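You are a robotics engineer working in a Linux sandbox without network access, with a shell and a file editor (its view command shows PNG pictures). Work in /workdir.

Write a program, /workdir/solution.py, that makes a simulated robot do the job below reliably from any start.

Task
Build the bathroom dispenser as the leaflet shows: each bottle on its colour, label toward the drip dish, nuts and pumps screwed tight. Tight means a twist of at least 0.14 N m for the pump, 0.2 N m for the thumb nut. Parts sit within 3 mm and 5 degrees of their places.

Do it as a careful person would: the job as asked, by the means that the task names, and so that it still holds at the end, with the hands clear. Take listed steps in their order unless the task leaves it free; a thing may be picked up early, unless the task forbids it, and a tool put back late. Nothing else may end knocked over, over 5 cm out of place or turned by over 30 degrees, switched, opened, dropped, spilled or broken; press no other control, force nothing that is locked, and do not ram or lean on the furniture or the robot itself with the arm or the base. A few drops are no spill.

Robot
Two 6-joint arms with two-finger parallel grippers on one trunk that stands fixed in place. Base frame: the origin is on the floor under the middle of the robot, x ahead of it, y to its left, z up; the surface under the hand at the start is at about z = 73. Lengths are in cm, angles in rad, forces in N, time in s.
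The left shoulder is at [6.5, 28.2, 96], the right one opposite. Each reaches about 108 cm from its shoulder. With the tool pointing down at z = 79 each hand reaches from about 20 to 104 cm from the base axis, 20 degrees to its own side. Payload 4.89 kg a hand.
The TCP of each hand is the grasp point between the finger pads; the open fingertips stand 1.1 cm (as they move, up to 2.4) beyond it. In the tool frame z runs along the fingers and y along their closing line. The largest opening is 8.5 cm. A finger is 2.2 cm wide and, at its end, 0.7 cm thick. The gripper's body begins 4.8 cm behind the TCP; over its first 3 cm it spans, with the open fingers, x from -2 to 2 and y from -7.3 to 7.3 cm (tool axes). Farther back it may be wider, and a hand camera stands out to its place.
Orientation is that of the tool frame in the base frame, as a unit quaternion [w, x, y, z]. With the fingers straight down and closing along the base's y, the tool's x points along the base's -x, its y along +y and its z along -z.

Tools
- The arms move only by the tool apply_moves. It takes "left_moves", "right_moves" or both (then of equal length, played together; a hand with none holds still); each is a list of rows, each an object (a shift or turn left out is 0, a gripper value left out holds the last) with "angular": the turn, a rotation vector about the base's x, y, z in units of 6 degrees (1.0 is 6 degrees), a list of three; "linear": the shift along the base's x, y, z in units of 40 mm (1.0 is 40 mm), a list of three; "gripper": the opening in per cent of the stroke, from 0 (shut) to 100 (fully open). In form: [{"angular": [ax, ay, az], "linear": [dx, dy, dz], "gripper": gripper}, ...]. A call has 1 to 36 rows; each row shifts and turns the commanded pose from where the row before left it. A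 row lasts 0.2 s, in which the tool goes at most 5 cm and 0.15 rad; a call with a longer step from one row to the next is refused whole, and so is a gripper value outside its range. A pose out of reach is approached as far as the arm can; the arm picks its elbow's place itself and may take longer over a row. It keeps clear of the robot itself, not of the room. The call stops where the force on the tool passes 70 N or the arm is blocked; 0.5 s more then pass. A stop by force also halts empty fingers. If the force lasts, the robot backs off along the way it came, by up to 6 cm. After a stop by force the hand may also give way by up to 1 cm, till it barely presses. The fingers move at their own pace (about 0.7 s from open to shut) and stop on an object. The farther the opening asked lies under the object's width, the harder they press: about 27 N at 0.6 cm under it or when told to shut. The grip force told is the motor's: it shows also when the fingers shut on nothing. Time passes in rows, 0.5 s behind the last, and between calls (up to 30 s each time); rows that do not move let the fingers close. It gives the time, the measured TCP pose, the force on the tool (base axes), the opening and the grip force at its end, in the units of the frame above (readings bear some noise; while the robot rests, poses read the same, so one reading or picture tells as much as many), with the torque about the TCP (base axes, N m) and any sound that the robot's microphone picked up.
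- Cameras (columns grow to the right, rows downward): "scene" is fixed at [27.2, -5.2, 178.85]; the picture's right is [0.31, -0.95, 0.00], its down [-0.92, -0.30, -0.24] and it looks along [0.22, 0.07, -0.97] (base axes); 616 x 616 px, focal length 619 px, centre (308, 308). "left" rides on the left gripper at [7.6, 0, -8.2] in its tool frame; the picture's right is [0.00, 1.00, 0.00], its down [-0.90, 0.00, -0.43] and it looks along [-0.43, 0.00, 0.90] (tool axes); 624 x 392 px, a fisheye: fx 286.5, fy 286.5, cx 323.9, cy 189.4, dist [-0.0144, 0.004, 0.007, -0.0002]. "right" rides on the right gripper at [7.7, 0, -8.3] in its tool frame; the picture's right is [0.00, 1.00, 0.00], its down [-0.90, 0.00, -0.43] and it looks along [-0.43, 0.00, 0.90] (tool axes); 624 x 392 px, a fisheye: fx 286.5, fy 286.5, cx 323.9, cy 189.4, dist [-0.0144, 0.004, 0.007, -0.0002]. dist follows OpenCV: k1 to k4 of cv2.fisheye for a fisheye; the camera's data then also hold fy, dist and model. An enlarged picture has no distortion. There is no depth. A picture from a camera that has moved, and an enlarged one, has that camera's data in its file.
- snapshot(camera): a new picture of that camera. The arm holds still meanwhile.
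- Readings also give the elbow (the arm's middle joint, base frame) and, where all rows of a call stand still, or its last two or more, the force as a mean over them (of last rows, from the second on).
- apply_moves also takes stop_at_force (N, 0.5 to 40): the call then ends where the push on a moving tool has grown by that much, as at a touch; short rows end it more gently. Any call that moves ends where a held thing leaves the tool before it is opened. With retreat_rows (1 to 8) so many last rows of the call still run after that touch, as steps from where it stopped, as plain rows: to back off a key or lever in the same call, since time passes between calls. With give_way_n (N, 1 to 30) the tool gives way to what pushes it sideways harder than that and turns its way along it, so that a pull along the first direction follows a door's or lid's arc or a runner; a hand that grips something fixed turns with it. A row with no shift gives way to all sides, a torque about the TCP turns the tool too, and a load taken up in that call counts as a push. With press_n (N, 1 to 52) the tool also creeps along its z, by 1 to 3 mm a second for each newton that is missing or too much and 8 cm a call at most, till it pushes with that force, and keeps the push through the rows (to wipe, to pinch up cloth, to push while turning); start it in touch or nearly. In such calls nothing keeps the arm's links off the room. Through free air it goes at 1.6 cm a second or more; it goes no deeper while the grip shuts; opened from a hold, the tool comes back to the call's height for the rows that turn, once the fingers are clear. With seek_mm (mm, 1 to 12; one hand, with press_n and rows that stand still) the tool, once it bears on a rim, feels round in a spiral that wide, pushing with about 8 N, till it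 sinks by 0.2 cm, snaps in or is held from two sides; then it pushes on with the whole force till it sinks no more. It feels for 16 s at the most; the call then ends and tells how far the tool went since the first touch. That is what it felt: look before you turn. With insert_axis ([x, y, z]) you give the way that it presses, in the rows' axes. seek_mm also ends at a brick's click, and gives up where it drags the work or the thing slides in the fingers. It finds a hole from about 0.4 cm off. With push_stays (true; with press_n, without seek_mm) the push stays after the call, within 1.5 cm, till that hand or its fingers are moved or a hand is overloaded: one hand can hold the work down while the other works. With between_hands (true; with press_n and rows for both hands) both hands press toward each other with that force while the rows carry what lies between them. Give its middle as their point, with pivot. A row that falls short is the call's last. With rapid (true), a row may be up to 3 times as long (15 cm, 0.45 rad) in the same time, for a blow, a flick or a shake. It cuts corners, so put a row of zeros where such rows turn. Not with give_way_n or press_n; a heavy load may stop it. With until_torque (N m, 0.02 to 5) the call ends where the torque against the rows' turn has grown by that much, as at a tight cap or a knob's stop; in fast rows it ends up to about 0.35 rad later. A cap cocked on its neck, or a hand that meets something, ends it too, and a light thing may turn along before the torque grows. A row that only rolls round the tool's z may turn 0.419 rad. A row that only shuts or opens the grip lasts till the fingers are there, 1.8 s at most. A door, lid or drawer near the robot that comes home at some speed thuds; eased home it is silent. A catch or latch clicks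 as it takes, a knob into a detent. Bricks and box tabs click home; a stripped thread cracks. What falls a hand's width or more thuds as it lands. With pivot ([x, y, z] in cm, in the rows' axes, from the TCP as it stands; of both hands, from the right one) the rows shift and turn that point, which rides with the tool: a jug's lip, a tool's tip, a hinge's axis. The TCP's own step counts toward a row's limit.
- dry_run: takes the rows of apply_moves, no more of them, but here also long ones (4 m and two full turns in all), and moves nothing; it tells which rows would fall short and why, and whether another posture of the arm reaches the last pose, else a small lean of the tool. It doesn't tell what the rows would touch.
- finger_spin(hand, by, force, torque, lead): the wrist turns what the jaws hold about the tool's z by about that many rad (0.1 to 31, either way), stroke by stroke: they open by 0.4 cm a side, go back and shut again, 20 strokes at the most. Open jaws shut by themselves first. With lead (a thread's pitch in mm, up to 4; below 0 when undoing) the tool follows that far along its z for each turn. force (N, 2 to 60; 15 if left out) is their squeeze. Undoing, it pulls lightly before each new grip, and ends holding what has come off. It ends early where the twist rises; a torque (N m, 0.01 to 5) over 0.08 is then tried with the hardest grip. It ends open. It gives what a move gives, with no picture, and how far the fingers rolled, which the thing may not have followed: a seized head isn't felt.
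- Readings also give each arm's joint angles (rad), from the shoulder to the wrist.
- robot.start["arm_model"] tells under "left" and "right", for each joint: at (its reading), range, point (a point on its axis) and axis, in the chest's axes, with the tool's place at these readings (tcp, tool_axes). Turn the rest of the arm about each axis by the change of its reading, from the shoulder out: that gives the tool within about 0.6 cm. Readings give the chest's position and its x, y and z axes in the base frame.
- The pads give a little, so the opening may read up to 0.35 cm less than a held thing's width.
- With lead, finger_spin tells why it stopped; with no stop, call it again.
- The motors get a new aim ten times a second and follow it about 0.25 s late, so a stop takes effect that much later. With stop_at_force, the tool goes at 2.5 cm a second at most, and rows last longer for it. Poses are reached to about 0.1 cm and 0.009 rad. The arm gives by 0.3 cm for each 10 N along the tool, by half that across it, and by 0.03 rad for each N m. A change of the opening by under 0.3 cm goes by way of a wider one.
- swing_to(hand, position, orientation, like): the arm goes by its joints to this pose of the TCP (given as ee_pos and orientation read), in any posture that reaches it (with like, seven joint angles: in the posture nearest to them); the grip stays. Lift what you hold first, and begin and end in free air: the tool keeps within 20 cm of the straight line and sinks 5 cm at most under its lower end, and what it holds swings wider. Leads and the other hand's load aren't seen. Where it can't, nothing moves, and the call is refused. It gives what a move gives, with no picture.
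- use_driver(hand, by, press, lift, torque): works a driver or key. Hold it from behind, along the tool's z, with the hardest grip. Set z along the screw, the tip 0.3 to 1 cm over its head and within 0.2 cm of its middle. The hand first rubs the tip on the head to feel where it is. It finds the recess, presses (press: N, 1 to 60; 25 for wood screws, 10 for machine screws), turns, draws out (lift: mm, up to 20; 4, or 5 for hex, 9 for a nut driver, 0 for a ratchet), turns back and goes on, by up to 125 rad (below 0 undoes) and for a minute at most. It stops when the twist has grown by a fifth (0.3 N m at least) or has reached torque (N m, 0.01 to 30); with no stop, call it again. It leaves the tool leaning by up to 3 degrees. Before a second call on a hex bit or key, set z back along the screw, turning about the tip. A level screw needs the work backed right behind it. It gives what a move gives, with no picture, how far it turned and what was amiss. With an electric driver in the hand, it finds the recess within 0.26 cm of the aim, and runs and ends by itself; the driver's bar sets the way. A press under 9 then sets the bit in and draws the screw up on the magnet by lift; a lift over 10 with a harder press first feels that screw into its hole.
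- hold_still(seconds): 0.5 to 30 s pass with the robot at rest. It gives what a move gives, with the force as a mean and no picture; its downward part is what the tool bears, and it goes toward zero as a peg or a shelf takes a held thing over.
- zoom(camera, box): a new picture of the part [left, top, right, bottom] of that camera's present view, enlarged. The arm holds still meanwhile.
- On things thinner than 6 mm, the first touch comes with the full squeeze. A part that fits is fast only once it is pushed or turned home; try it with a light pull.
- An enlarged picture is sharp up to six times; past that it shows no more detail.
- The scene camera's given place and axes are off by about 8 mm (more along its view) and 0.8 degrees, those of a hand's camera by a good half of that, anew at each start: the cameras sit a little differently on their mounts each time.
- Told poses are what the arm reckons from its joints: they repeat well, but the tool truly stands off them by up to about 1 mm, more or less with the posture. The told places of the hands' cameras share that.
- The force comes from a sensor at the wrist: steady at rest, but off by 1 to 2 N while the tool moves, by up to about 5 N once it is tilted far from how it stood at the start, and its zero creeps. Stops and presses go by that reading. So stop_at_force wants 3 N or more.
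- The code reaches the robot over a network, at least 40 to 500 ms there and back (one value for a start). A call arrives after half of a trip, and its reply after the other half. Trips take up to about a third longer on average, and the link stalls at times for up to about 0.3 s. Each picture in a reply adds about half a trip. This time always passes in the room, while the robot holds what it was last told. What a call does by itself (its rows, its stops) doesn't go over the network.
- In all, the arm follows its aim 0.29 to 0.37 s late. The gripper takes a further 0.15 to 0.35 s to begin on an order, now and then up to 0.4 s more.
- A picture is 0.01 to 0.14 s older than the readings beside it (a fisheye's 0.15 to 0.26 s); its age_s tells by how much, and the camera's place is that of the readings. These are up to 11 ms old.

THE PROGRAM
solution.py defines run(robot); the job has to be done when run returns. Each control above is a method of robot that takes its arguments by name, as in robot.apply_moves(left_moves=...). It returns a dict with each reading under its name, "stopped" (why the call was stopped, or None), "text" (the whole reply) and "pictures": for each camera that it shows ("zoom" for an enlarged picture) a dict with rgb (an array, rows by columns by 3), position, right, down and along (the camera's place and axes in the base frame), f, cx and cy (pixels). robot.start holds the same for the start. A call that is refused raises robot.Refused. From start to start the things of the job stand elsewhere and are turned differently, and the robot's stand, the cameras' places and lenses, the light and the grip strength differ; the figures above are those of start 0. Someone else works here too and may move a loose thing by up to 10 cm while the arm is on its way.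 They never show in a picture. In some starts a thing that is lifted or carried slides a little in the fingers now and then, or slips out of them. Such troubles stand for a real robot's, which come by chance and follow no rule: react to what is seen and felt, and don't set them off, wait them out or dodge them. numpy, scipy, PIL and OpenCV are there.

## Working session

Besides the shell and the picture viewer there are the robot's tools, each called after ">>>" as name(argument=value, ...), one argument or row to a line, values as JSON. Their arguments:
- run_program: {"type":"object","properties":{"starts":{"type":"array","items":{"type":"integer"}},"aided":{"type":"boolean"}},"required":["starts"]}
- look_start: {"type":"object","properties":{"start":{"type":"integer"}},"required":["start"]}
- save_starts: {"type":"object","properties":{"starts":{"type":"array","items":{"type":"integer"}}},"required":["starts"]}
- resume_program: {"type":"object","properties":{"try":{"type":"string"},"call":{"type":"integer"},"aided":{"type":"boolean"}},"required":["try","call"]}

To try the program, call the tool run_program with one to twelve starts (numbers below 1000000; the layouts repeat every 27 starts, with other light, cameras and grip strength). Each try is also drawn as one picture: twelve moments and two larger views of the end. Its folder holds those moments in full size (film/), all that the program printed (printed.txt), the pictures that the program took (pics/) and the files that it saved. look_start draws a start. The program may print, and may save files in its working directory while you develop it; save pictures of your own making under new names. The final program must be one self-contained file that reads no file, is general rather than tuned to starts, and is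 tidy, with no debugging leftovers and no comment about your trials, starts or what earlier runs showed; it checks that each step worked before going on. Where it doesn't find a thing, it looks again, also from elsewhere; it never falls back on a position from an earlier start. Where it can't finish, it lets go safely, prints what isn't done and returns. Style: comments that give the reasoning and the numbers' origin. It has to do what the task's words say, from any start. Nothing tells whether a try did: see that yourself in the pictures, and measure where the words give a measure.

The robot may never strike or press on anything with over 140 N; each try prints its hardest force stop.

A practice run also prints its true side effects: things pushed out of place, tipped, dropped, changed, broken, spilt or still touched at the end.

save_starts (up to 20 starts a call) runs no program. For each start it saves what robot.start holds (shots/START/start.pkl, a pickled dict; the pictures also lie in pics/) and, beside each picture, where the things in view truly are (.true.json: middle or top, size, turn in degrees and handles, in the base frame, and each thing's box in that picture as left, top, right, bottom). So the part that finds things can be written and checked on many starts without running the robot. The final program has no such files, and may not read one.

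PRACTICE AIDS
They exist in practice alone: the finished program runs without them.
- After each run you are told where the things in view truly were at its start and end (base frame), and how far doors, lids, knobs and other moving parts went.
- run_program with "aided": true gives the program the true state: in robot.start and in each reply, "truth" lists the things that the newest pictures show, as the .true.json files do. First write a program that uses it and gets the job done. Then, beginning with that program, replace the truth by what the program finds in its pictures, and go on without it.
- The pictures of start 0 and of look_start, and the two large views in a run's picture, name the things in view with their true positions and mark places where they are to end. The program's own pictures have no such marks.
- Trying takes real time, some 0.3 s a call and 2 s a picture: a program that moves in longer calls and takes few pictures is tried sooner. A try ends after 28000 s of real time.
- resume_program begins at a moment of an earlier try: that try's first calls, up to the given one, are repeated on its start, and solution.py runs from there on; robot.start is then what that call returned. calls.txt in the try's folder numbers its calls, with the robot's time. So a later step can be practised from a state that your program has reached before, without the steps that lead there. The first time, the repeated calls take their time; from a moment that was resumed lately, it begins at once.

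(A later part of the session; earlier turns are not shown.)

```bash
cd /workdir && cat src/a_geometry.py src/b_models.py
```

```text
import collections
import functools
import itertools

import cv2
import numpy as np
import scipy.spatial
from scipy.optimize import least_squares
from scipy.spatial.transform import Rotation

# ----------------------------------------------------------------------------
# Geometry. Lengths are in cm, angles in degrees unless said otherwise, and a
# pose is a 4 x 4 matrix.
# ----------------------------------------------------------------------------
EX, EY, EZ = np.eye(3)
DOWN = np.diag([-1.0, 1.0, -1.0])  # fingers down, camera on the robot's side


def unit(v):
    v = np.asarray(v, float)
    return v / (np.linalg.norm(v, axis=-1, keepdims=True) + 1e-12)


def turn(axis, degrees):
    return Rotation.from_rotvec(np.radians(degrees) * unit(axis)).as_matrix()


def rotvec(R):
    return Rotation.from_matrix(R).as_rotvec()


def angle_between(a, b):
    return np.degrees(np.arccos(np.clip(unit(a) @ unit(b), -1, 1)))


def wrap(degrees, period=360.0):
    return (degrees + period / 2) % period - period / 2


def pose(p=(0, 0, 0), R=np.eye(3)):
    T = np.eye(4)
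    T[:3, :3], T[:3, 3] = R, p
    return T


def upright(x, y, z, yaw=0.0):
    return pose((x, y, z), turn(EZ, yaw))


def inverse(T):
    return pose(-T[:3, :3].T @ T[:3, 3], T[:3, :3].T)


def shifted(T, d):
    return pose(T[:3, 3] + d, T[:3, :3])


def raised(T, height):
    return shifted(T, height * EZ)


def backed(T, distance):
    """A tool pose drawn back along the fingers."""
    return shifted(T, -distance * T[:3, 2])


def nudged(T, twist):
    """T turned about its own origin by twist[:3] (rad) and shifted by twist[3:]."""
    return pose(T[:3, 3] + twist[3:], Rotation.from_rotvec(twist[:3]).as_matrix() @ T[:3, :3])


def between(A, B, share):
    step = np.r_[rotvec(B[:3, :3] @ A[:3, :3].T), B[:3, 3] - A[:3, 3]]
    return nudged(A, share * step)


def gap(A, B):
    """Distance and angle between two poses."""
    return (np.linalg.norm(A[:3, 3] - B[:3, 3]),
            np.degrees(np.linalg.norm(rotvec(A[:3, :3] @ B[:3, :3].T))))


def carry(T, points):
    return np.asarray(points, float) @ T[:3, :3].T + T[:3, 3]


def carry_all(poses, points):
    return points @ np.swapaxes(poses[:, :3, :3], 1, 2) + poses[:, None, :3, 3]


def poses_from(positions, rotations):
    poses = np.tile(np.eye(4), (len(rotations), 1, 1))
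    poses[:, :3, :3], poses[:, :3, 3] = rotations, positions
    return poses


def heading(v):
    return np.degrees(np.arctan2(v[1], v[0]))


def yaw_of(T):
    return heading(T[:3, 0])


def tilt_of(T):
    return angle_between(T[:3, 2], EZ)


def frame(z, x):
    """The rotation with this z axis whose x axis is nearest to x."""
    z = unit(z)
    x = unit(x - (x @ z) * z)
    return np.column_stack([x, np.cross(z, x), z])


def grid(*axes):
    return np.array(list(itertools.product(*axes)), float)


def span(half, step):
    n = int(np.ceil(half / step - 1e-9))
    return np.linspace(-half, half, 2 * n + 1)


class Solid:
    """A box, or a cylinder along its own z, given by its pose and half sizes."""

    def __init__(self, T, half, is_round=False):
        self.T, self.half, self.is_round = T, np.asarray(half, float), is_round

    def at(self, T):
        return Solid(T @ self.T, self.half, self.is_round)

    def local(self, points):
        return (points - self.T[:3, 3]) @ self.T[:3, :3]

    def distance(self, points):
        q = np.abs(self.local(points))
        if self.is_round:
            q = np.stack([np.hypot(q[..., 0], q[..., 1]), q[..., 2]], -1) - self.half[1:]
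        else:
            q = q - self.half
        return np.linalg.norm(np.maximum(q, 0), axis=-1) + np.minimum(q.max(-1), 0)

    def hides(self, eye, points, grow):
        """Which sight lines from the eye to the points pass through the solid."""
        half = np.maximum(self.half + grow, 1e-3)
        o = self.local(eye)
        d = self.local(points) - o
        if ((o > half) & (d.min(0) + o > half) | (o < -half) & (d.max(0) + o < -half)).any():
            return np.zeros(len(d), bool)
        d[np.abs(d) < 1e-9] = 1e-9
        a, b = (-half - o) / d, (half - o) / d
        enter, leave = np.minimum(a, b).max(1), np.maximum(a, b).min(1)
        if self.is_round:
            dd = (d[:, :2] ** 2).sum(1)
            middle = -(d[:, :2] @ o[:2]) / dd
            square = middle ** 2 - (o[:2] @ o[:2] - half[0] ** 2) / dd
            root = np.where(square > 0, np.sqrt(np.abs(square)), -1e9)
            enter, leave = np.maximum(enter, middle - root), np.minimum(leave, middle + root)
        return np.maximum(enter, 0) < np.minimum(leave, 1)

    def skin(self, step):
        """Points on the surface, at most `step` apart."""
        ax = [np.linspace(-h, h, int(np.ceil(2 * h / step)) + 1) for h in self.half]
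        if self.is_round:
            r = self.half[0]
            a = np.linspace(0, 2 * np.pi, max(8, int(2 * np.pi * r / step) + 1), endpoint=False)
            points = [(r * np.cos(t), r * np.sin(t), z) for t in a for z in ax[2]]
            points += [q for q in grid(ax[0], ax[1], ax[2][[0, -1]]) if np.hypot(*q[:2]) < r]
        else:
            points = grid(*ax)
            points = points[(np.abs(points) > self.half - 1e-6).any(1)]
        return carry(self.T, points)


def box(x, y, z):
    """A box from its ranges along the three axes."""
    low, high = np.sort([x, y, z]).T
    return Solid(pose((low + high) / 2), (high - low) / 2)


def cylinder(radius, z, x=0.0, y=0.0):
    return Solid(pose((x, y, (z[0] + z[1]) / 2)), (radius, radius, abs(z[1] - z[0]) / 2), True)


def rod(p, q, radius):
    p, q = np.asarray(p, float), np.asarray(q, float)
    R = frame(q - p, np.array([0.53, 0.71, 0.46]))  # any x axis that is not along the rod
    return Solid(pose((p + q) / 2, R), (radius, radius, np.linalg.norm(q - p) / 2), True)


# An edge is a row of samples (point, tangent, radius). With a radius, the point lies on the axis
# of a rounded edge or a rod, and the picture shows the outline at that distance to one side.
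def line(p, q, radius=0.0, step=0.25):
    p, q = np.asarray(p, float), np.asarray(q, float)
    n = max(2, int(np.linalg.norm(q - p) / step))
    points = p + np.outer((np.arange(n) + 0.5) / n, q - p)
    sides = (radius, -radius) if radius else (0.0,)
    return np.vstack([np.c_[points, np.tile(unit(q - p), (n, 1)), np.full(n, r)] for r in sides])


def rectangle(hx, hy, z, x=0.0, y=0.0, radius=0.0, step=0.25):
    c = [np.array([x + i * hx, y + j * hy, z]) for i, j in ((1, 1), (-1, 1), (-1, -1), (1, -1))]
    return np.vstack([line(c[i - 1], c[i], radius, step) for i in range(4)])


def circle(radius, z, x=0.0, y=0.0, step=0.15):
    a = np.linspace(0, 2 * np.pi, max(16, int(2 * np.pi * radius / step)), endpoint=False)
    c, s, o = np.cos(a), np.sin(a), np.zeros(len(a))
    return np.c_[x + radius * c, y + radius * s, z + o, -s, c, o, o]


class Shape:
    """A part's model: solids, which hide and collide, and the edges that pictures show."""

    def __init__(self, solids, edges):
        self.solids, self.edges = solids, np.vstack(edges)
        self.skin = functools.cache(lambda step: np.vstack([s.skin(step) for s in solids]))
        low, high = self.skin(1.0).min(0), self.skin(1.0).max(0)
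        self.middle, self.radius = (low + high) / 2, np.linalg.norm(high - low) / 2
        self.levers = np.sqrt(self.radius ** 2 - ((high - low) / 2) ** 2)  # its reach round each axis

    def at(self, T):
        return [s.at(T) for s in self.solids]

    def turned(self, R):
        """The pose that turns the shape about its middle."""
        return pose(self.middle - R @ self.middle, R)

    def edges_at(self, T):
        return np.c_[carry(T, self.edges[:, :3]), self.edges[:, 3:6] @ T[:3, :3].T, self.edges[:, 6]]


def joined(*pieces):
    """One shape from several, each given with its pose."""
    return Shape([solid for shape, T in pieces for solid in shape.at(T)], [shape.edges_at(T) for shape, T in pieces])


# ----------------------------------------------------------------------------
# Models. The sizes were measured by fitting these edges to calibrated pictures.
# Each origin is the middle of the underside, unless said otherwise.
# ----------------------------------------------------------------------------
def walls(hx, hy, thickness, z, x=0.0, y=0.0):
    return [wall for s in (-1, 1) for wall in (
        box((x + s * hx, x + s * (hx - thickness)), (y - hy, y + hy), z),
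        box((x - hx, x + hx), (y + s * hy, y + s * (hy - thickness)), z))]


def rim(hx, hy, thickness, z, x=0.0, y=0.0):
    return np.vstack([rectangle(hx - inset, hy - inset, z, x, y) for inset in (0, thickness)])


def block(hx, hy, height):
    """The solid and the twelve edges of a block."""
    uprights = [line((x, y, 0), (x, y, height)) for x, y in grid((-hx, hx), (-hy, hy))]
    return (box((-hx, hx), (-hy, hy), (0, height)),
            np.vstack([rectangle(hx, hy, 0), rectangle(hx, hy, height), *uprights]))


# The base's x runs from the dish to the bottles, its y along the row of bottles.
PLATE, ROW_X, DISH_X = 2.0, 2.6, -3.5
POCKET_Y, POST_Y = (6.0, 0.0, -6.0), (11.6, -11.6)
POST_TOP, SLEEVE_HEIGHT, BAR_THICKNESS, NECK_TOP = 14.4, 10.5, 0.8, 12.8
BAR_Z = PLATE + SLEEVE_HEIGHT
NECK_OVERLAP = 0.9  # a pump's collar goes this far over the neck before it rests on the thread
NUT_WIDTH, PUMP_WIDTH = 2.65, 3.25

BASE = Shape(
    [box((-6, 6), (-13.5, 13.5), (0, PLATE)), *walls(2.18, 8.88, 0.19, (PLATE, 2.7), DISH_X),
     *[wall for y in POCKET_Y for wall in walls(2.68, 2.68, 0.14, (PLATE, 3.3), ROW_X, y)],
     *[cylinder(0.38, (PLATE, POST_TOP - 0.1), ROW_X, y) for y in POST_Y]],
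    [rectangle(5.98, 13.47, PLATE, step=0.4), rim(2.18, 8.88, 0.19, 2.7, DISH_X),
     *[rim(2.68, 2.68, 0.14, 3.3, ROW_X, y) for y in POCKET_Y],
     *[rectangle(2.0, 2.0, PLATE, ROW_X, y) for y in POCKET_Y],
     *[line((ROW_X, y, PLATE), (ROW_X, y, 13), 0.38) for y in POST_Y],
     *[circle(0.29, POST_TOP, ROW_X, y) for y in POST_Y]])

DISH = Shape([*walls(1.8, 8.5, 0.27, (0, 1.8)), box((-1.8, 1.8), (-8.5, 8.5), (0, 0.25))],
             [rim(1.8, 8.5, 0.27, 1.8), rectangle(1.8, 8.5, 0, step=0.5), rectangle(1.53, 8.23, 0.25, step=0.5)])

# The body is 4.6 square with edges rounded by 0.3; the label is on its -x face.
BOTTLE = Shape(
    [box((-2.0, 2.0), (-2.3, 2.3), (0.3, 10.1)), box((-2.3, 2.3), (-2.0, 2.0), (0.3, 10.1)),
     box((-2.0, 2.0), (-2.0, 2.0), (0, 10.4)), cylinder(1.2, (10.4, 12.65))],
    [rectangle(2.0, 2.0, 10.1, radius=0.3), rectangle(2.0, 2.0, 0.3, radius=0.3),
     *[line((x, y, 0.5), (x, y, 10), 0.3) for x, y in grid((-2.0, 2.0), (-2.0, 2.0))],
     circle(0.87, NECK_TOP), circle(1.2, 12.66), line((0, 0, 10.6), (0, 0, 12.6), 1.2)])

SLEEVE = Shape([cylinder(0.875, (0, SLEEVE_HEIGHT))],
               [*[circle(r, z) for r in (0.875, 0.56) for z in (0, SLEEVE_HEIGHT)],
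                line((0, 0, 0.1), (0, 0, SLEEVE_HEIGHT - 0.1), 0.875)])

BAR = Shape([block(2.1, 13.0, BAR_THICKNESS)[0]],
            [block(2.1, 13.0, BAR_THICKNESS)[1],
             *[circle(1.36, z, 0, y) for y in POCKET_Y for z in (0, BAR_THICKNESS)],
             *[circle(0.47, z, 0, y, 0.1) for y in POST_Y for z in (0, BAR_THICKNESS)]])

NUT = Shape([cylinder(1.32, (0, 1.39)), cylinder(0.9, (1.39, 1.74))],
            [circle(1.3, 0), circle(1.3, 1.39), circle(1.04, 1.39), circle(0.9, 1.74),
             line((0, 0, 0.1), (0, 0, 1.3), 1.32, 0.15)])

# The pump's origin is the middle of its collar's lower rim; its spout points along x.
TUBE_LENGTH = 8.85
PUMP_SOLIDS = [cylinder(1.62, (0, 1.8)), cylinder(0.26, (-TUBE_LENGTH, 0)), cylinder(0.45, (1.8, 3.2)),
               cylinder(1.18, (3.2, 4.4)), rod((1.1, 0, 4.05), (3.35, 0, 4.05), 0.38)]
PUMP_BODY = Shape(PUMP_SOLIDS[:-1], [
    line((0, 0, -8.6), (0, 0, 0), 0.26), circle(0.15, -TUBE_LENGTH), circle(1.62, 0), circle(1.62, 1.8),
    line((0, 0, 0.1), (0, 0, 1.7), 1.62, 0.15), line((0, 0, 1.9), (0, 0, 3.1), 0.45, 0.15),
    circle(1.18, 3.2), circle(1.18, 4.4), line((0, 0, 3.3), (0, 0, 4.3), 1.18, 0.15)])
SPOUT = Shape(PUMP_SOLIDS, [line((1.2, 0, 4.05), (3.2, 0, 4.05), 0.38, 0.1),
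                            line((3.35, -0.25, 4.05), (3.35, 0.25, 4.05), step=0.1),
                            line((3.35, 0, 3.8), (3.35, 0, 4.3), step=0.1)])
PUMP = Shape(PUMP_SOLIDS, [PUMP_BODY.edges, SPOUT.edges])

# What else stands near the job: the holders of the pumps, the sleeves and the bar, and the leaflet.
RACK_HEIGHT, BOARD_HEIGHT, PEG_HEIGHT, STAND_HEIGHT = 9.4, 0.8, 4.0, 1.2
RACK = Shape([block(11.0, 2.0, RACK_HEIGHT)[0], box((-12.6, 12.6), (-1.6, 1.6), (0, 0.3))],
             [block(11.0, 2.0, RACK_HEIGHT)[1], *[circle(0.4, RACK_HEIGHT, x) for x in (-7.5, 0, 7.5)]])
BOARD = [box((-6, 6), (-2, 2), (-BOARD_HEIGHT, 0)), *[cylinder(0.45, (0, PEG_HEIGHT), x) for x in (-3.5, 3.5)]]
STAND = [box((-1.2, 1.2), (-10, 10), (-STAND_HEIGHT, 0)),
         *[box((-2.9, 2.9), (y - 0.7, y + 0.7), (-STAND_HEIGHT, 0.4)) for y in (-9, 9)]]
# An A3 sheet that leans back by 30 degrees; the origin lies under its lower edge.
SHEET = pose((0, 0, 0.6), turn(EY, 30))
LEAFLET = Shape([box((0, 0.3), (-21, 21), (-0.6, 29.7)).at(SHEET), box((1, 15), (-21, 21), (0, 1))],
                [line(*carry(SHEET, ends), step=0.5) for ends in (
                    [(0, -21, 0), (0, 21, 0)], [(0, -21, 0), (0, -21, 12)], [(0, 21, 0), (0, 21, 12)])])

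FULL_OPENING = 8.53


def fingertip(opening):
    """How far the tips stand beyond the TCP: they swing forward on an arc as they shut."""
    return np.interp(opening, (0, 3.4, 6.0, FULL_OPENING), (2.4, 2.28, 1.88, 1.1))


def gripper_solids(opening):
    """The hand in the tool frame, from the fingertips back; the last two carry the camera."""
    h, tip = opening / 2, fingertip(opening)
    root, knuckle = tip - 3.75, 6.3 + 0.12 * opening
    fingers = [box((-x, x), (s * h, s * y), z) for x, y, z in (
        (1.1, h + 0.9, (tip - 1.2, tip)), (1.1, h + 1.25, (root, tip - 1.2)),
        (1.4, h + 2.3, (root - 1.0, root)), (1.95, min(h + 4.2, knuckle), (-4.8, root - 1.0)))
        for s in (-1, 1)]
    return fingers + [box((-1.95, 1.95), (-knuckle, knuckle), (-9.3, -4.8)),
                      cylinder(3.9, (-16, -8.0)), box((-5.3, -3), (-2.5, 2.5), (-12.2, -7.8)),
                      box((3, 7), (-1.5, 1.5), (-15, -10)), box((6.0, 10), (-2.3, 2.3), (-12, -7.6))]


@functools.cache
def gripper_skin(opening):
    """Points on the hand, and the room each wants: the fingers are known best."""
    solids = gripper_solids(opening)
    steps = [0.4] * 2 + [0.6] * 2 + [0.8] * 4 + [1.3] * 5
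    skins = [solid.skin(step) for solid, step in zip(solids, steps)]
    room = [np.full(len(skin), 0.6 * (step - 0.4)) for skin, step in zip(skins, steps)]
    return np.vstack(skins), np.concatenate(room)


def clearance(points, solids, room=0.0, far=3.0):
    """For each row of points the least distance to the solids, less the points' room."""
    result, room = np.full(len(points), far), np.broadcast_to(room, points.shape[1])
    reach = far + room.max()
    low, high = points.min(1) - reach, points.max(1) + reach
    for solid in solids:
        middle, half = solid.T[:3, 3], np.abs(solid.T[:3, :3]) @ solid.half
        rows = np.flatnonzero(((low < middle + half) & (high > middle - half)).all(1))
        if len(rows):
            i, j = np.nonzero((np.abs(points[rows] - middle) < half + reach).all(2))
            np.minimum.at(result, rows[i], solid.distance(points[rows[i], j]) - room[j])
    return result
```

```bash
cd /workdir && cat src/c_fit.py src/d_arm.py
```

```text
# ----------------------------------------------------------------------------
# Pictures, and fitting a model's edges to them
# ----------------------------------------------------------------------------
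class View:
    """One enlarged (hence undistorted) picture of a hand camera."""

    def __init__(self, picture, arm):
        # On a log scale an edge is as strong in shade as in full light; the offset keeps
        # the grain of black areas down.
        self.tone = cv2.GaussianBlur(np.log(np.ascontiguousarray(picture["rgb"], np.float32) + 25), (0, 0), 1.0)
        self.f, self.centre = picture["f"], np.array([picture["cx"], picture["cy"]])
        self.told = pose(picture["position"], frame(np.array(picture["along"], float),
                                                    np.array(picture["right"], float)))
        self.arm = arm  # it holds the calibration, which so reaches earlier views too
        self.hand = []  # the robot's solids that may be in the way

    @property
    def T(self):
        return shifted(self.told @ self.arm.mount, self.arm.offset)

    @property
    def eye(self):
        return self.T[:3, 3]

    def project(self, points):
        T = self.T
        X = (points - T[:3, 3]) @ T[:3, :3]
        depth = np.maximum(X[..., 2], 1e-3)
        return self.centre + self.f * X[..., :2] / depth[..., None], depth

    def sees(self, points, solids=(), border=3):
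        uv, depth = self.project(points)
        seen = (depth > 2) & (uv > border).all(1) & (uv < np.array(self.tone.shape[1::-1]) - border).all(1)
        # Other things count as a little larger, since they are known less well.
        for solid in (*self.hand, *solids):
            if seen.any():
                seen[seen] = ~solid.hides(self.eye, points[seen], 0.12)
        return seen

    def free(self):
        """1 where the robot's own hands do not fill the picture."""
        mask = np.ones(self.tone.shape[:2], np.uint8)
        for solid in self.hand:
            uv, depth = self.project(solid.skin(2.0))
            if (depth > 1).any():
                hull = cv2.convexHull(np.clip(uv[depth > 1], -5000, 5000).astype(np.int32))
                cv2.fillConvexPoly(mask, hull, 0)
        return cv2.erode(mask, np.ones((9, 9)))

    def gradient(self):
        """Direction (rad) and strength (0 to 1) of the edge at each pixel."""
        gx, gy = (cv2.Sobel(self.tone, cv2.CV_32F, *d) / 8 for d in ((1, 0), (0, 1)))
        a, b = (gx * gx - gy * gy).sum(2), (2 * gx * gy).sum(2)
        square = np.hypot(a, b)
        # Only the crest of an edge counts, or strong edges would be wider than faint ones.
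        crest = square / (cv2.dilate(square, np.ones((3, 3))) + 1e-9)
        return np.arctan2(b, a) / 2, crest * square / (square + 0.025 ** 2) * self.free

    def read(self, image, uv, border=cv2.BORDER_REPLICATE):
        uv = np.asarray(uv, np.float32)
        flat = uv.reshape(-1, 2)
        flat = np.pad(flat, ((0, -len(flat) % 1024), (0, 0))).reshape(-1, 1024, 2)
        out = cv2.remap(image, flat, None, cv2.INTER_LINEAR, borderMode=border)
        return out.reshape(-1, *image.shape[2:])[:uv.size // 2].reshape(uv.shape[:-1] + image.shape[2:])


def outline(shape, T, view, others=()):
    """The points and tangents of the shape's edges that this view should show."""
    P, tangent = carry(T, shape.edges[:, :3]), shape.edges[:, 3:6] @ T[:3, :3].T
    P = P + shape.edges[:, 6:] * unit(np.cross(tangent, P - view.eye))
    seen = view.sees(P, others) & (np.abs((unit(P - view.eye) * tangent).sum(1)) < 0.97)
    for solid in shape.at(T):
        if seen.any():
            seen[seen] = ~solid.hides(view.eye, P[seen], -0.02)
    return P[seen], tangent[seen]


class Scan:
    """Edge strength along short lines across a model's outline in one view.

    Sample i moves along its line by slope[i] . dP pixels when its point moves by dP, so any
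    small change of pose can be rated by looking up these lines alone.
    """

    def __init__(self, shape, T, view, reach, others=()):
        self.view = view
        self.P, tangent = outline(shape, T, view, others)
        self.count = len(self.P)
        if not self.count:
            return
        uv, depth = view.project(self.P)
        along = unit(view.project(self.P + 0.01 * tangent)[0] - uv)
        self.across = across = np.c_[-along[:, 1], along[:, 0]]
        self.slope = np.stack([((view.project(self.P + 0.01 * e)[0] - uv) * across).sum(1) / 0.01
                               for e in np.eye(3)], 1)
        self.scale = view.f / np.median(depth)  # pixels per cm
        self.half = int(reach * self.scale) + 4
        steps = np.arange(-self.half - 1, self.half + 2)
        lines = uv[:, None] + steps[None, :, None] * across[:, None]
        tone = sum(view.read(view.tone, lines + k * along[:, None]) for k in (-2.5, 0, 2.5)) / 3
        slope = np.linalg.norm(tone[:, 2:] - tone[:, :-2], axis=2) / 2
        # Grain gives slopes of about 0.005 per pixel, the faintest true edges about 0.02.
        self.strength = slope ** 2 / (slope ** 2 + 0.02 ** 2)
        left, mid, right = slope[:, :-2], slope[:, 1:-1], slope[:, 2:]
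        is_peak = (mid > left) & (mid >= right) & (mid > 0.008)
        vertex = (left - right) / (2 * np.minimum(left - 2 * mid + right, -1e-9))
        self.peaks = np.where(is_peak, steps[2:-2] + vertex, 1e4)
        self.weights = np.where(is_peak, self.strength[:, 1:-1], 0)

    def jacobian(self, origin):
        return np.c_[np.cross(self.P - origin, self.slope), self.slope]

    def rate(self, shifts, blur):
        """The summed edge strength for each row of pixel shifts, with a tolerance of `blur` cm."""
        sigma = max(blur * self.scale, 1.0)
        table = np.pad(self.weights, ((0, 0), (1, 1)))
        soft = table.copy()
        for k in range(1, int(2 * sigma) + 1):
            w = np.exp(-0.5 * (k / sigma) ** 2)
            soft[:, k:] = np.maximum(soft[:, k:], w * table[:, :-k])
            soft[:, :-k] = np.maximum(soft[:, :-k], w * table[:, k:])
        index = np.clip(np.rint(shifts).astype(int) + self.half, 0, 2 * self.half)
        return soft[np.arange(self.count), index].sum(-1)

    def match(self, shift, blur):
        """For each sample the offset of its likeliest edge, and the trust in it."""
        sigma = max(blur * self.scale, 0.8)
        trust = self.weights * np.exp(-0.5 * ((self.peaks - shift[:, None]) / sigma) ** 2)
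        rows, best = np.arange(self.count), trust.argmax(1)
        return np.where(trust[rows, best] > 1e-6, self.peaks[rows, best], shift), trust[rows, best]


def scan_all(shape, T, views, reach, others=()):
    scans = [Scan(shape, T, v, reach, others) for v in views]
    return [s for s in scans if s.count >= 8]


def settle(scans, jacobians, spread, start, blurs):
    """Least squares on the edges, with ever less tolerance, under a prior of this spread."""
    x = np.array(start, float)
    for blur in blurs:
        for _ in range(3):
            A, b = np.diag(1 / spread ** 2), np.zeros(len(x))
            for scan, J in zip(scans, jacobians):
                offset, trust = scan.match(J @ x, blur)
                # Neighbouring samples share their errors, so each counts as 2 px or 1 mm off.
                w = trust / (4 + (0.1 * scan.scale) ** 2)
                A += (J * w[:, None]).T @ J
                b += J.T @ (w * offset)
            x = np.linalg.solve(A, b)
    return x


def support(scans, blur=0.05):
    """The share of the expected outline that the pictures bear out."""
    trust = [s.match(np.zeros(s.count), blur)[1] for s in scans]
    return np.concatenate(trust).mean() if trust else 0.0


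def fit(shape, T, views, spread, search=None, others=(), axes=np.eye(3)):
    """Refine a pose on the views' edges; return it with its support.

    `spread` is how far it may be off: three turns (degrees) and three shifts along `axes`.
    `search` has the same form and gives the ranges that are first tried out in steps.
    """
    to_rad = np.r_[np.full(3, np.pi / 180), np.ones(3)]
    spread = np.maximum(np.asarray(spread, float) * to_rad, 1e-6)
    basis = np.kron(np.eye(2), axes)
    size = np.linalg.norm(shape.edges[:, :3], axis=1).mean()
    lever = np.r_[np.full(3, size), np.ones(3)]
    if search is not None:
        ranges = np.asarray(search, float) * to_rad * lever
        step = 0.08
        while np.prod(2 * np.ceil(ranges / step) + 1) > 12000:
            step *= 1.15
        tries = grid(*[span(r, step) for r in ranges]) / lever
        scans = scan_all(shape, T, views, np.linalg.norm(ranges) + 0.2, others)
        if not scans:
            return T, 0.0
        score = sum(s.rate(tries.astype(np.float32) @ (s.jacobian(T[:3, 3]) @ basis).T.astype(np.float32), 0.6 * step)
                    for s in scans)
        T = nudged(T, basis @ tries[score.argmax()])
    for blurs in ((0.12, 0.07), (0.05, 0.03)):
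        scans = scan_all(shape, T, views, 0.45, others)
        if not scans:
            return T, 0.0
        T = nudged(T, basis @ settle(scans, [s.jacobian(T[:3, 3]) @ basis for s in scans],
                                     spread, np.zeros(6), blurs))
    return T, support(scan_all(shape, T, views, 0.2, others))


def fit_near(shape, T, views, spread, searches, others, axes=np.eye(3)):
    """Fit from the expected pose, and from farther off only where that is clearly better:
    parallel edges, as on a thin wall, are easily taken for each other."""
    best = fit(shape, T, views, spread, None, others, axes)
    for search in searches:
        if best[1] < 0.7:
            far = fit(shape, T, views, spread, search, others, axes)
            best = far if far[1] > best[1] + 0.06 else best
    return best


def merit(shape, T, views, others):
    """Like the support, but summed: of two readings of a picture the one that explains more wins."""
    return sum((scan.match(np.zeros(scan.count), 0.06)[1] - 0.3).sum()
               for scan in scan_all(shape, T, views, 0.2, others))


# ----------------------------------------------------------------------------
# The arms
# ----------------------------------------------------------------------------
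class Trouble(Exception):
    """A step went wrong; the caller looks again and tries anew."""


class Failure(Exception):
    """A step cannot be done."""


class Arm:
    """One arm with its gripper and camera. Poses are in the frame that both arms share."""

    ROLL_LIMIT = 164.0  # the last joint stops at 170 degrees

    def __init__(self, scene, name):
        self.scene, self.name, self.side = scene, name, 1 if name == "left" else -1
        start = scene.readings
        model = start["arm_model"][name]
        point, axis = np.array(model["point"]), np.array(model["axis"])
        self.root = point[0] + start["chest position"]
        self.upper = np.linalg.norm(np.cross(point[3] - point[1], axis[1]))
        self.fore = np.linalg.norm(np.cross(point[4] - point[3], axis[1]))
        self.inward = abs((point[5] - point[0]) @ axis[1])
        self.wrist = abs((point[6] - point[5]) @ axis[5])
        self.hand = np.linalg.norm(np.cross(model["tcp"] - point[5], axis[5]))
        self.limits = np.array(model["range"])
        # Calibration finds what the told positions lack, how the camera sits on its mount,
        # and the tone in which it shows the table.
        self.offset, self.mount, self.grey = np.zeros(3), np.eye(4), np.zeros(3)
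        self.lens = start["pictures"][name]
        self.camera = inverse(self.tool) @ View(self.lens, self).told
        self.load = None  # the part in the fingers
        self.barred = []  # tool poses that the arm turned out not to get to
        self.other = None

    def read(self, key):
        return np.array(self.scene.readings[f"{self.name}_{key}"], float)

    @property
    def tool(self):
        w, *xyz = self.read("orientation")
        return pose(self.read("ee_pos") + self.offset, Rotation.from_quat([*xyz, w]).as_matrix())

    @property
    def opening(self):
        return float(np.clip(self.read("opening"), 0, FULL_OPENING))

    # -- kinematics --
    def plane(self, wrist, z):
        """The arm's forward direction, the normal of its plane, and the second wrist axis."""
        r = wrist - self.root
        lean = np.arcsin(np.minimum(self.inward / np.hypot(r[:, 0], r[:, 1]), 1))
        psi = np.arctan2(r[:, 1], r[:, 0]) + self.side * lean
        forward = np.c_[np.cos(psi), np.sin(psi), 0 * psi]
        normal = np.cross(EZ, forward)
        return forward, normal, unit(np.cross(z, normal))

    def posture(self, poses):
        """For each pose: whether the arm reaches it in its elbow-up posture, the roll of
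        the last joint, and the chain of points from the elbow to the flange."""
        poses = np.reshape(poses, (-1, 4, 4))
        x, z = poses[:, :3, 0], poses[:, :3, 2]
        wrist = poses[:, :3, 3] - self.hand * z
        forward, normal, axis = self.plane(wrist, z)
        end = wrist - self.wrist * axis + self.side * self.inward * normal
        r, h = ((end - self.root) * forward).sum(1), end[:, 2] - self.root[2]
        a, b = self.upper, self.fore
        bend = np.arccos(np.clip((r * r + h * h - a * a - b * b) / (2 * a * b), -1, 1))
        lift = np.arctan2(r, h) - np.arctan2(b * np.sin(bend), a + b * np.cos(bend))
        pitch = lift + bend - np.arctan2(-axis[:, 2], (axis * forward).sum(1))
        roll = np.degrees(np.arctan2((np.cross(x, axis) * z).sum(1), -(x * axis).sum(1)))
        elbow = self.root + a * (np.sin(lift)[:, None] * forward + np.cos(lift)[:, None] * EZ)
        # Keep away from the stretched elbow, the wrist's singular, sideways pose, and the trunk.
        ok = (bend > 0.3) & (np.abs((z * normal).sum(1)) < 0.9) & (np.hypot(elbow[:, 0], elbow[:, 1]) > 22)
        ok &= np.abs(roll) < self.ROLL_LIMIT
        for angle, (low, high) in zip((lift, bend, pitch), self.limits[[1, 3, 4]]):
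            ok &= (angle > low + 0.1) & (angle < high - 0.1)
        for T in self.barred:
            ok &= (np.linalg.norm(wrist - backed(T, self.hand)[:3, 3], axis=1) > 4) | (z @ T[:3, 2] < 0.97)
        return ok, roll, np.stack([elbow, end, wrist - self.wrist * axis, wrist, wrist + 8 * z], 1)

    def reaches(self, poses):
        return self.posture(poses)[0].all()

    def roll_at(self, T):
        return self.posture(T)[1][0]

    def solids(self, tool=None):
        """The arm as it stands, or with the tool at a pose; its joint housings are 12 cm wide."""
        tool = self.tool if tool is None else tool
        chain = self.posture(tool)[2][0]
        links = [rod(p - 5 * unit(q - p), q + 5 * unit(q - p), 6.0) for p, q in zip(chain, chain[1:4])]
        load = [] if self.load is None else self.load.shape.at(tool @ self.load.in_hand)
        return links + [rod(chain[3], chain[4], 5.0)] + [solid.at(tool) for solid in gripper_solids(self.opening)] + load

    def room(self, poses, opening, solids, load=None):
        """The clearance of arm, hand and load points at each pose."""
        poses = np.reshape(poses, (-1, 4, 4))
        chain = self.posture(poses)[2]
        skin, room = gripper_skin(round(opening, 1))
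        if load is not None:
            skin, room = np.vstack([skin, load]), np.r_[room, np.zeros(len(load))]
        share = np.linspace(0, 1, 6)[:, None, None, None]
        links = np.concatenate(share * chain[:, 1:] + (1 - share) * chain[:, :-1], axis=1)
        return np.minimum(clearance(carry_all(poses, skin), solids, room), clearance(links, solids, 6.5))

    def stretch(self, A, B, step=4.5):
        """Poses from A to B. The roll goes the way that the last joint can, and a sine
        profile eases both ends, since the arm follows late and would cut corners."""
        rolls = self.posture([A, B])[1]
        swing = angle_between(A[:3, 2], B[:3, 2])
        pivot = unit(np.cross(A[:3, 2], B[:3, 2])) * np.radians(swing)
        n = int(max(gap(A, B)[0] / step, swing / 8, abs(rolls[1] - rolls[0]) / 8)) + 1
        while True:
            s = np.arange(n + 1) / n
            s = s - 0.5 * np.sin(2 * np.pi * s) / (2 * np.pi) * min(1, 6 / n)
            p = A[:3, 3] + np.outer(s, B[:3, 3] - A[:3, 3])
            z = Rotation.from_rotvec(np.outer(s, pivot)).apply(A[:3, 2].copy())
            roll = np.radians(rolls[0] + s * (rolls[1] - rolls[0]))
            x = Rotation.from_rotvec(roll[:, None] * z).apply(-self.plane(p - self.hand * z, z)[2])
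            poses = [pose(pi, frame(zi, xi)) for pi, zi, xi in zip(p, z, x)]
            # A row may go 5 cm and 8.6 degrees.
            if n > 150 or all(np.less(gap(a, b), (4.9, 8.4)).all() for a, b in zip(poses, poses[1:])):
                return poses[1:]
            n += 1

    # -- moves --
    def call(self, control, **arguments):
        try:
            reply = getattr(self.scene.robot, control)(**arguments)
        except self.scene.robot.Refused as refusal:
            raise Trouble(f"{control} was refused: {refusal}")
        if f"{self.name}_ee_pos" in reply:
            self.scene.readings = reply
        return reply

    def play(self, poses, opening=None, rest=0, **options):
        """Go through the poses, one row each, and rest; return why the arm stopped, if it did."""
        rows = [{"linear": ((b[:3, 3] - a[:3, 3]) / 4).tolist(),
                 "angular": (np.degrees(rotvec(b[:3, :3] @ a[:3, :3].T)) / 6).tolist()}
                for a, b in zip([self.tool, *poses], poses)] + [{} for _ in range(rest)]
        if opening is not None:
            rows[0]["gripper"] = float(np.clip(100 * opening / FULL_OPENING, 0, 100))
        for first in range(0, len(rows), 36):
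            stopped = self.call("apply_moves", **{f"{self.name}_moves": rows[first:first + 36]},
                                **options)["stopped"]
            if stopped:
                return stopped
        return None

    def grip(self, opening):
        self.play([], opening, rest=1)

    def straight(self, goal, step, **options):
        start = self.tool
        distance, angle = gap(start, goal)
        n = int(max(distance / step, angle / 8)) + 1
        return self.play([between(start, goal, (k + 1) / n) for k in range(n)], **options)

    def roll(self, degrees, lead=0.0, step=22.0, **options):
        """Turn about the fingers' axis, clockwise as the hand sees it, and follow a thread's lead."""
        start, n = self.tool, int(abs(degrees) / step) + 1
        return self.play([start @ upright(0, 0, lead * angle / 360, angle)
                          for angle in np.linspace(0, degrees, n + 1)[1:]], **options)

    def detours(self, start, goal):
        """Lists of stops between two poses: none; up, across and down; back along the fingers; and
        through the open space before the arm."""
        def over(T, lift, back):
            return shifted(T, (top + lift - T[2, 3]) * EZ - back * unit(T[:3, 3] - self.root) * (1, 1, 0))

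        top = max(start[2, 3], goal[2, 3])
        middle = pose((58, 20 * self.side, self.scene.table + 36), DOWN)
        ends = [[over(start, *how), over(goal, *how)] for how in grid((0, 5, 10, 16, 24), (0, 8, 18, -10))]
        ends += [[backed(start, a), backed(goal, b)] for a, b in grid((0, 12), (0, 12))]
        return [[], *ends, *[[first, middle, last] for first, last in ends[4:20:4] + ends[20:]]]

    def route(self, start, goal, opening, narrow=False):
        """A clear way to the goal, as one pose for each row, or None."""
        solids = self.scene.ground() + self.scene.things() + self.other.solids()
        load = None if self.load is None else carry(self.load.in_hand, self.load.shape.skin(0.8))
        ends = self.room([start, goal], opening, solids, load)
        if ends[1] < (-0.3 if narrow else 0) or not self.reaches(goal):
            return None
        options = []
        for vias in self.detours(start, goal):
            stops = [start, *vias, goal]
            legs = [self.stretch(a, b) for a, b in zip(stops, stops[1:]) if max(gap(a, b)) > 0.01]
            poses = [T for leg in legs for T in leg + leg[-1:]][:-1] or [goal]
            fine = np.array([between(a, b, s) for a, b in zip([start, *poses], poses) for s in (0.5, 1)])
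            # The arm may stand a little outside its usual range, but not leave it on the way.
            if not self.reaches(fine[min(self.posture(fine)[0].argmax(), 8):]):
                continue
            # A way should have 2 cm of room, except near an end that has less itself.
            near = [end - 0.1 + 0.25 * np.linalg.norm(fine[:, :3, 3] - T[:3, 3], axis=1)
                    for end, T in zip(ends, (start, goal))]
            room = self.room(fine, opening, solids, load)
            tight = room[room < np.minimum(2.0, np.minimum(*near))]
            if not len(tight):
                return poses
            options.append((tight.min() - 0.002 * len(poses), poses))
        room, poses = max(options, key=lambda option: option[0], default=(-np.inf, None))
        if not narrow or room < min(0.4, ends.min() - 0.3):
            return None
        # A narrow way is taken at a third of the speed, at which the arm keeps to it.
        return [between(a, b, s) for a, b in zip([start, *poses], poses) for s in (1 / 3, 2 / 3, 1)]

    def travel(self, goal, opening=None, exact=True):
        """Go to the goal through free air. A goal that the arm does not get to is not chosen again."""
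        widest = self.opening if opening is None else max(opening, self.opening)
        poses = self.route(self.tool, goal, widest) or self.route(self.tool, goal, opening or widest, narrow=True)
        stopped = poses and self.play(poses, opening, rest=2)
        if stopped:
            raise Trouble(f"the {self.name} arm was {stopped.split(';')[0]}")
        if not np.less(gap(self.tool, goal), (1.0, 3.0)).all():
            self.barred.append(goal)
            if exact or not poses:
                raise Trouble(f"the {self.name} arm {'fell short' if poses else 'has no clear way'}")

    def parking_place(self):
        """Beside the base and out of the other arm's way, with a side view of the space above it."""
        if self.scene.base is None:
            return pose(self.root + (32, 8 * self.side, 16), DOWN)
        return self.viewpoint(self.scene.base[:3, 3] + (ROW_X, 0, 15), 50, -70 * self.side, 30)

    def park(self):
        place = self.parking_place()
        if max(gap(self.tool, place)) > 3:
            self.barred = [T for T in self.barred if gap(T, place)[0] > 8]
            self.travel(place, FULL_OPENING if self.load is None else None)

    # -- the camera --
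    def viewpoint(self, target, distance, azimuth, elevation, facing=None):
        """The tool pose from which the camera looks at the target in this direction,
        with the hand turned to face that way or another."""
        right = turn(EZ, azimuth if facing is None else facing) @ EY
        R = frame(turn(EZ, azimuth) @ turn(EY, elevation) @ EX, right)
        return pose(target - distance * R[:, 2], R) @ inverse(self.camera)

    def shoot(self, target=None, radius=0.0):
        """An enlarged picture of the ball round the target, or of the view's whole middle."""
        lens = self.lens
        size = np.array(lens["rgb"].shape[1::-1])
        middle, half = np.array([lens["cx"], lens["cy"]]), 160.0
        if target is not None:
            x = carry(inverse(self.tool @ self.camera @ self.mount), target)
            # In the fisheye the distance from the centre is the angle; 52 px is sixfold.
            middle = middle + lens["f"] * np.radians(angle_between(x, EZ)) * unit(x[:2])
            half = np.clip(lens["f"] * np.arctan2(radius, np.linalg.norm(x)), 52, 180)
        middle = np.clip(middle, half, size - half)
        box_ = np.rint(np.r_[middle - half, middle + half]).astype(int).tolist()
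        picture = self.call("zoom", camera=self.name, box=box_)["pictures"]["zoom"]
        view = View(picture, self)
        view.hand = [solid.at(self.tool) for solid in gripper_solids(self.opening)[:-2]] + self.other.solids()
        return view
```

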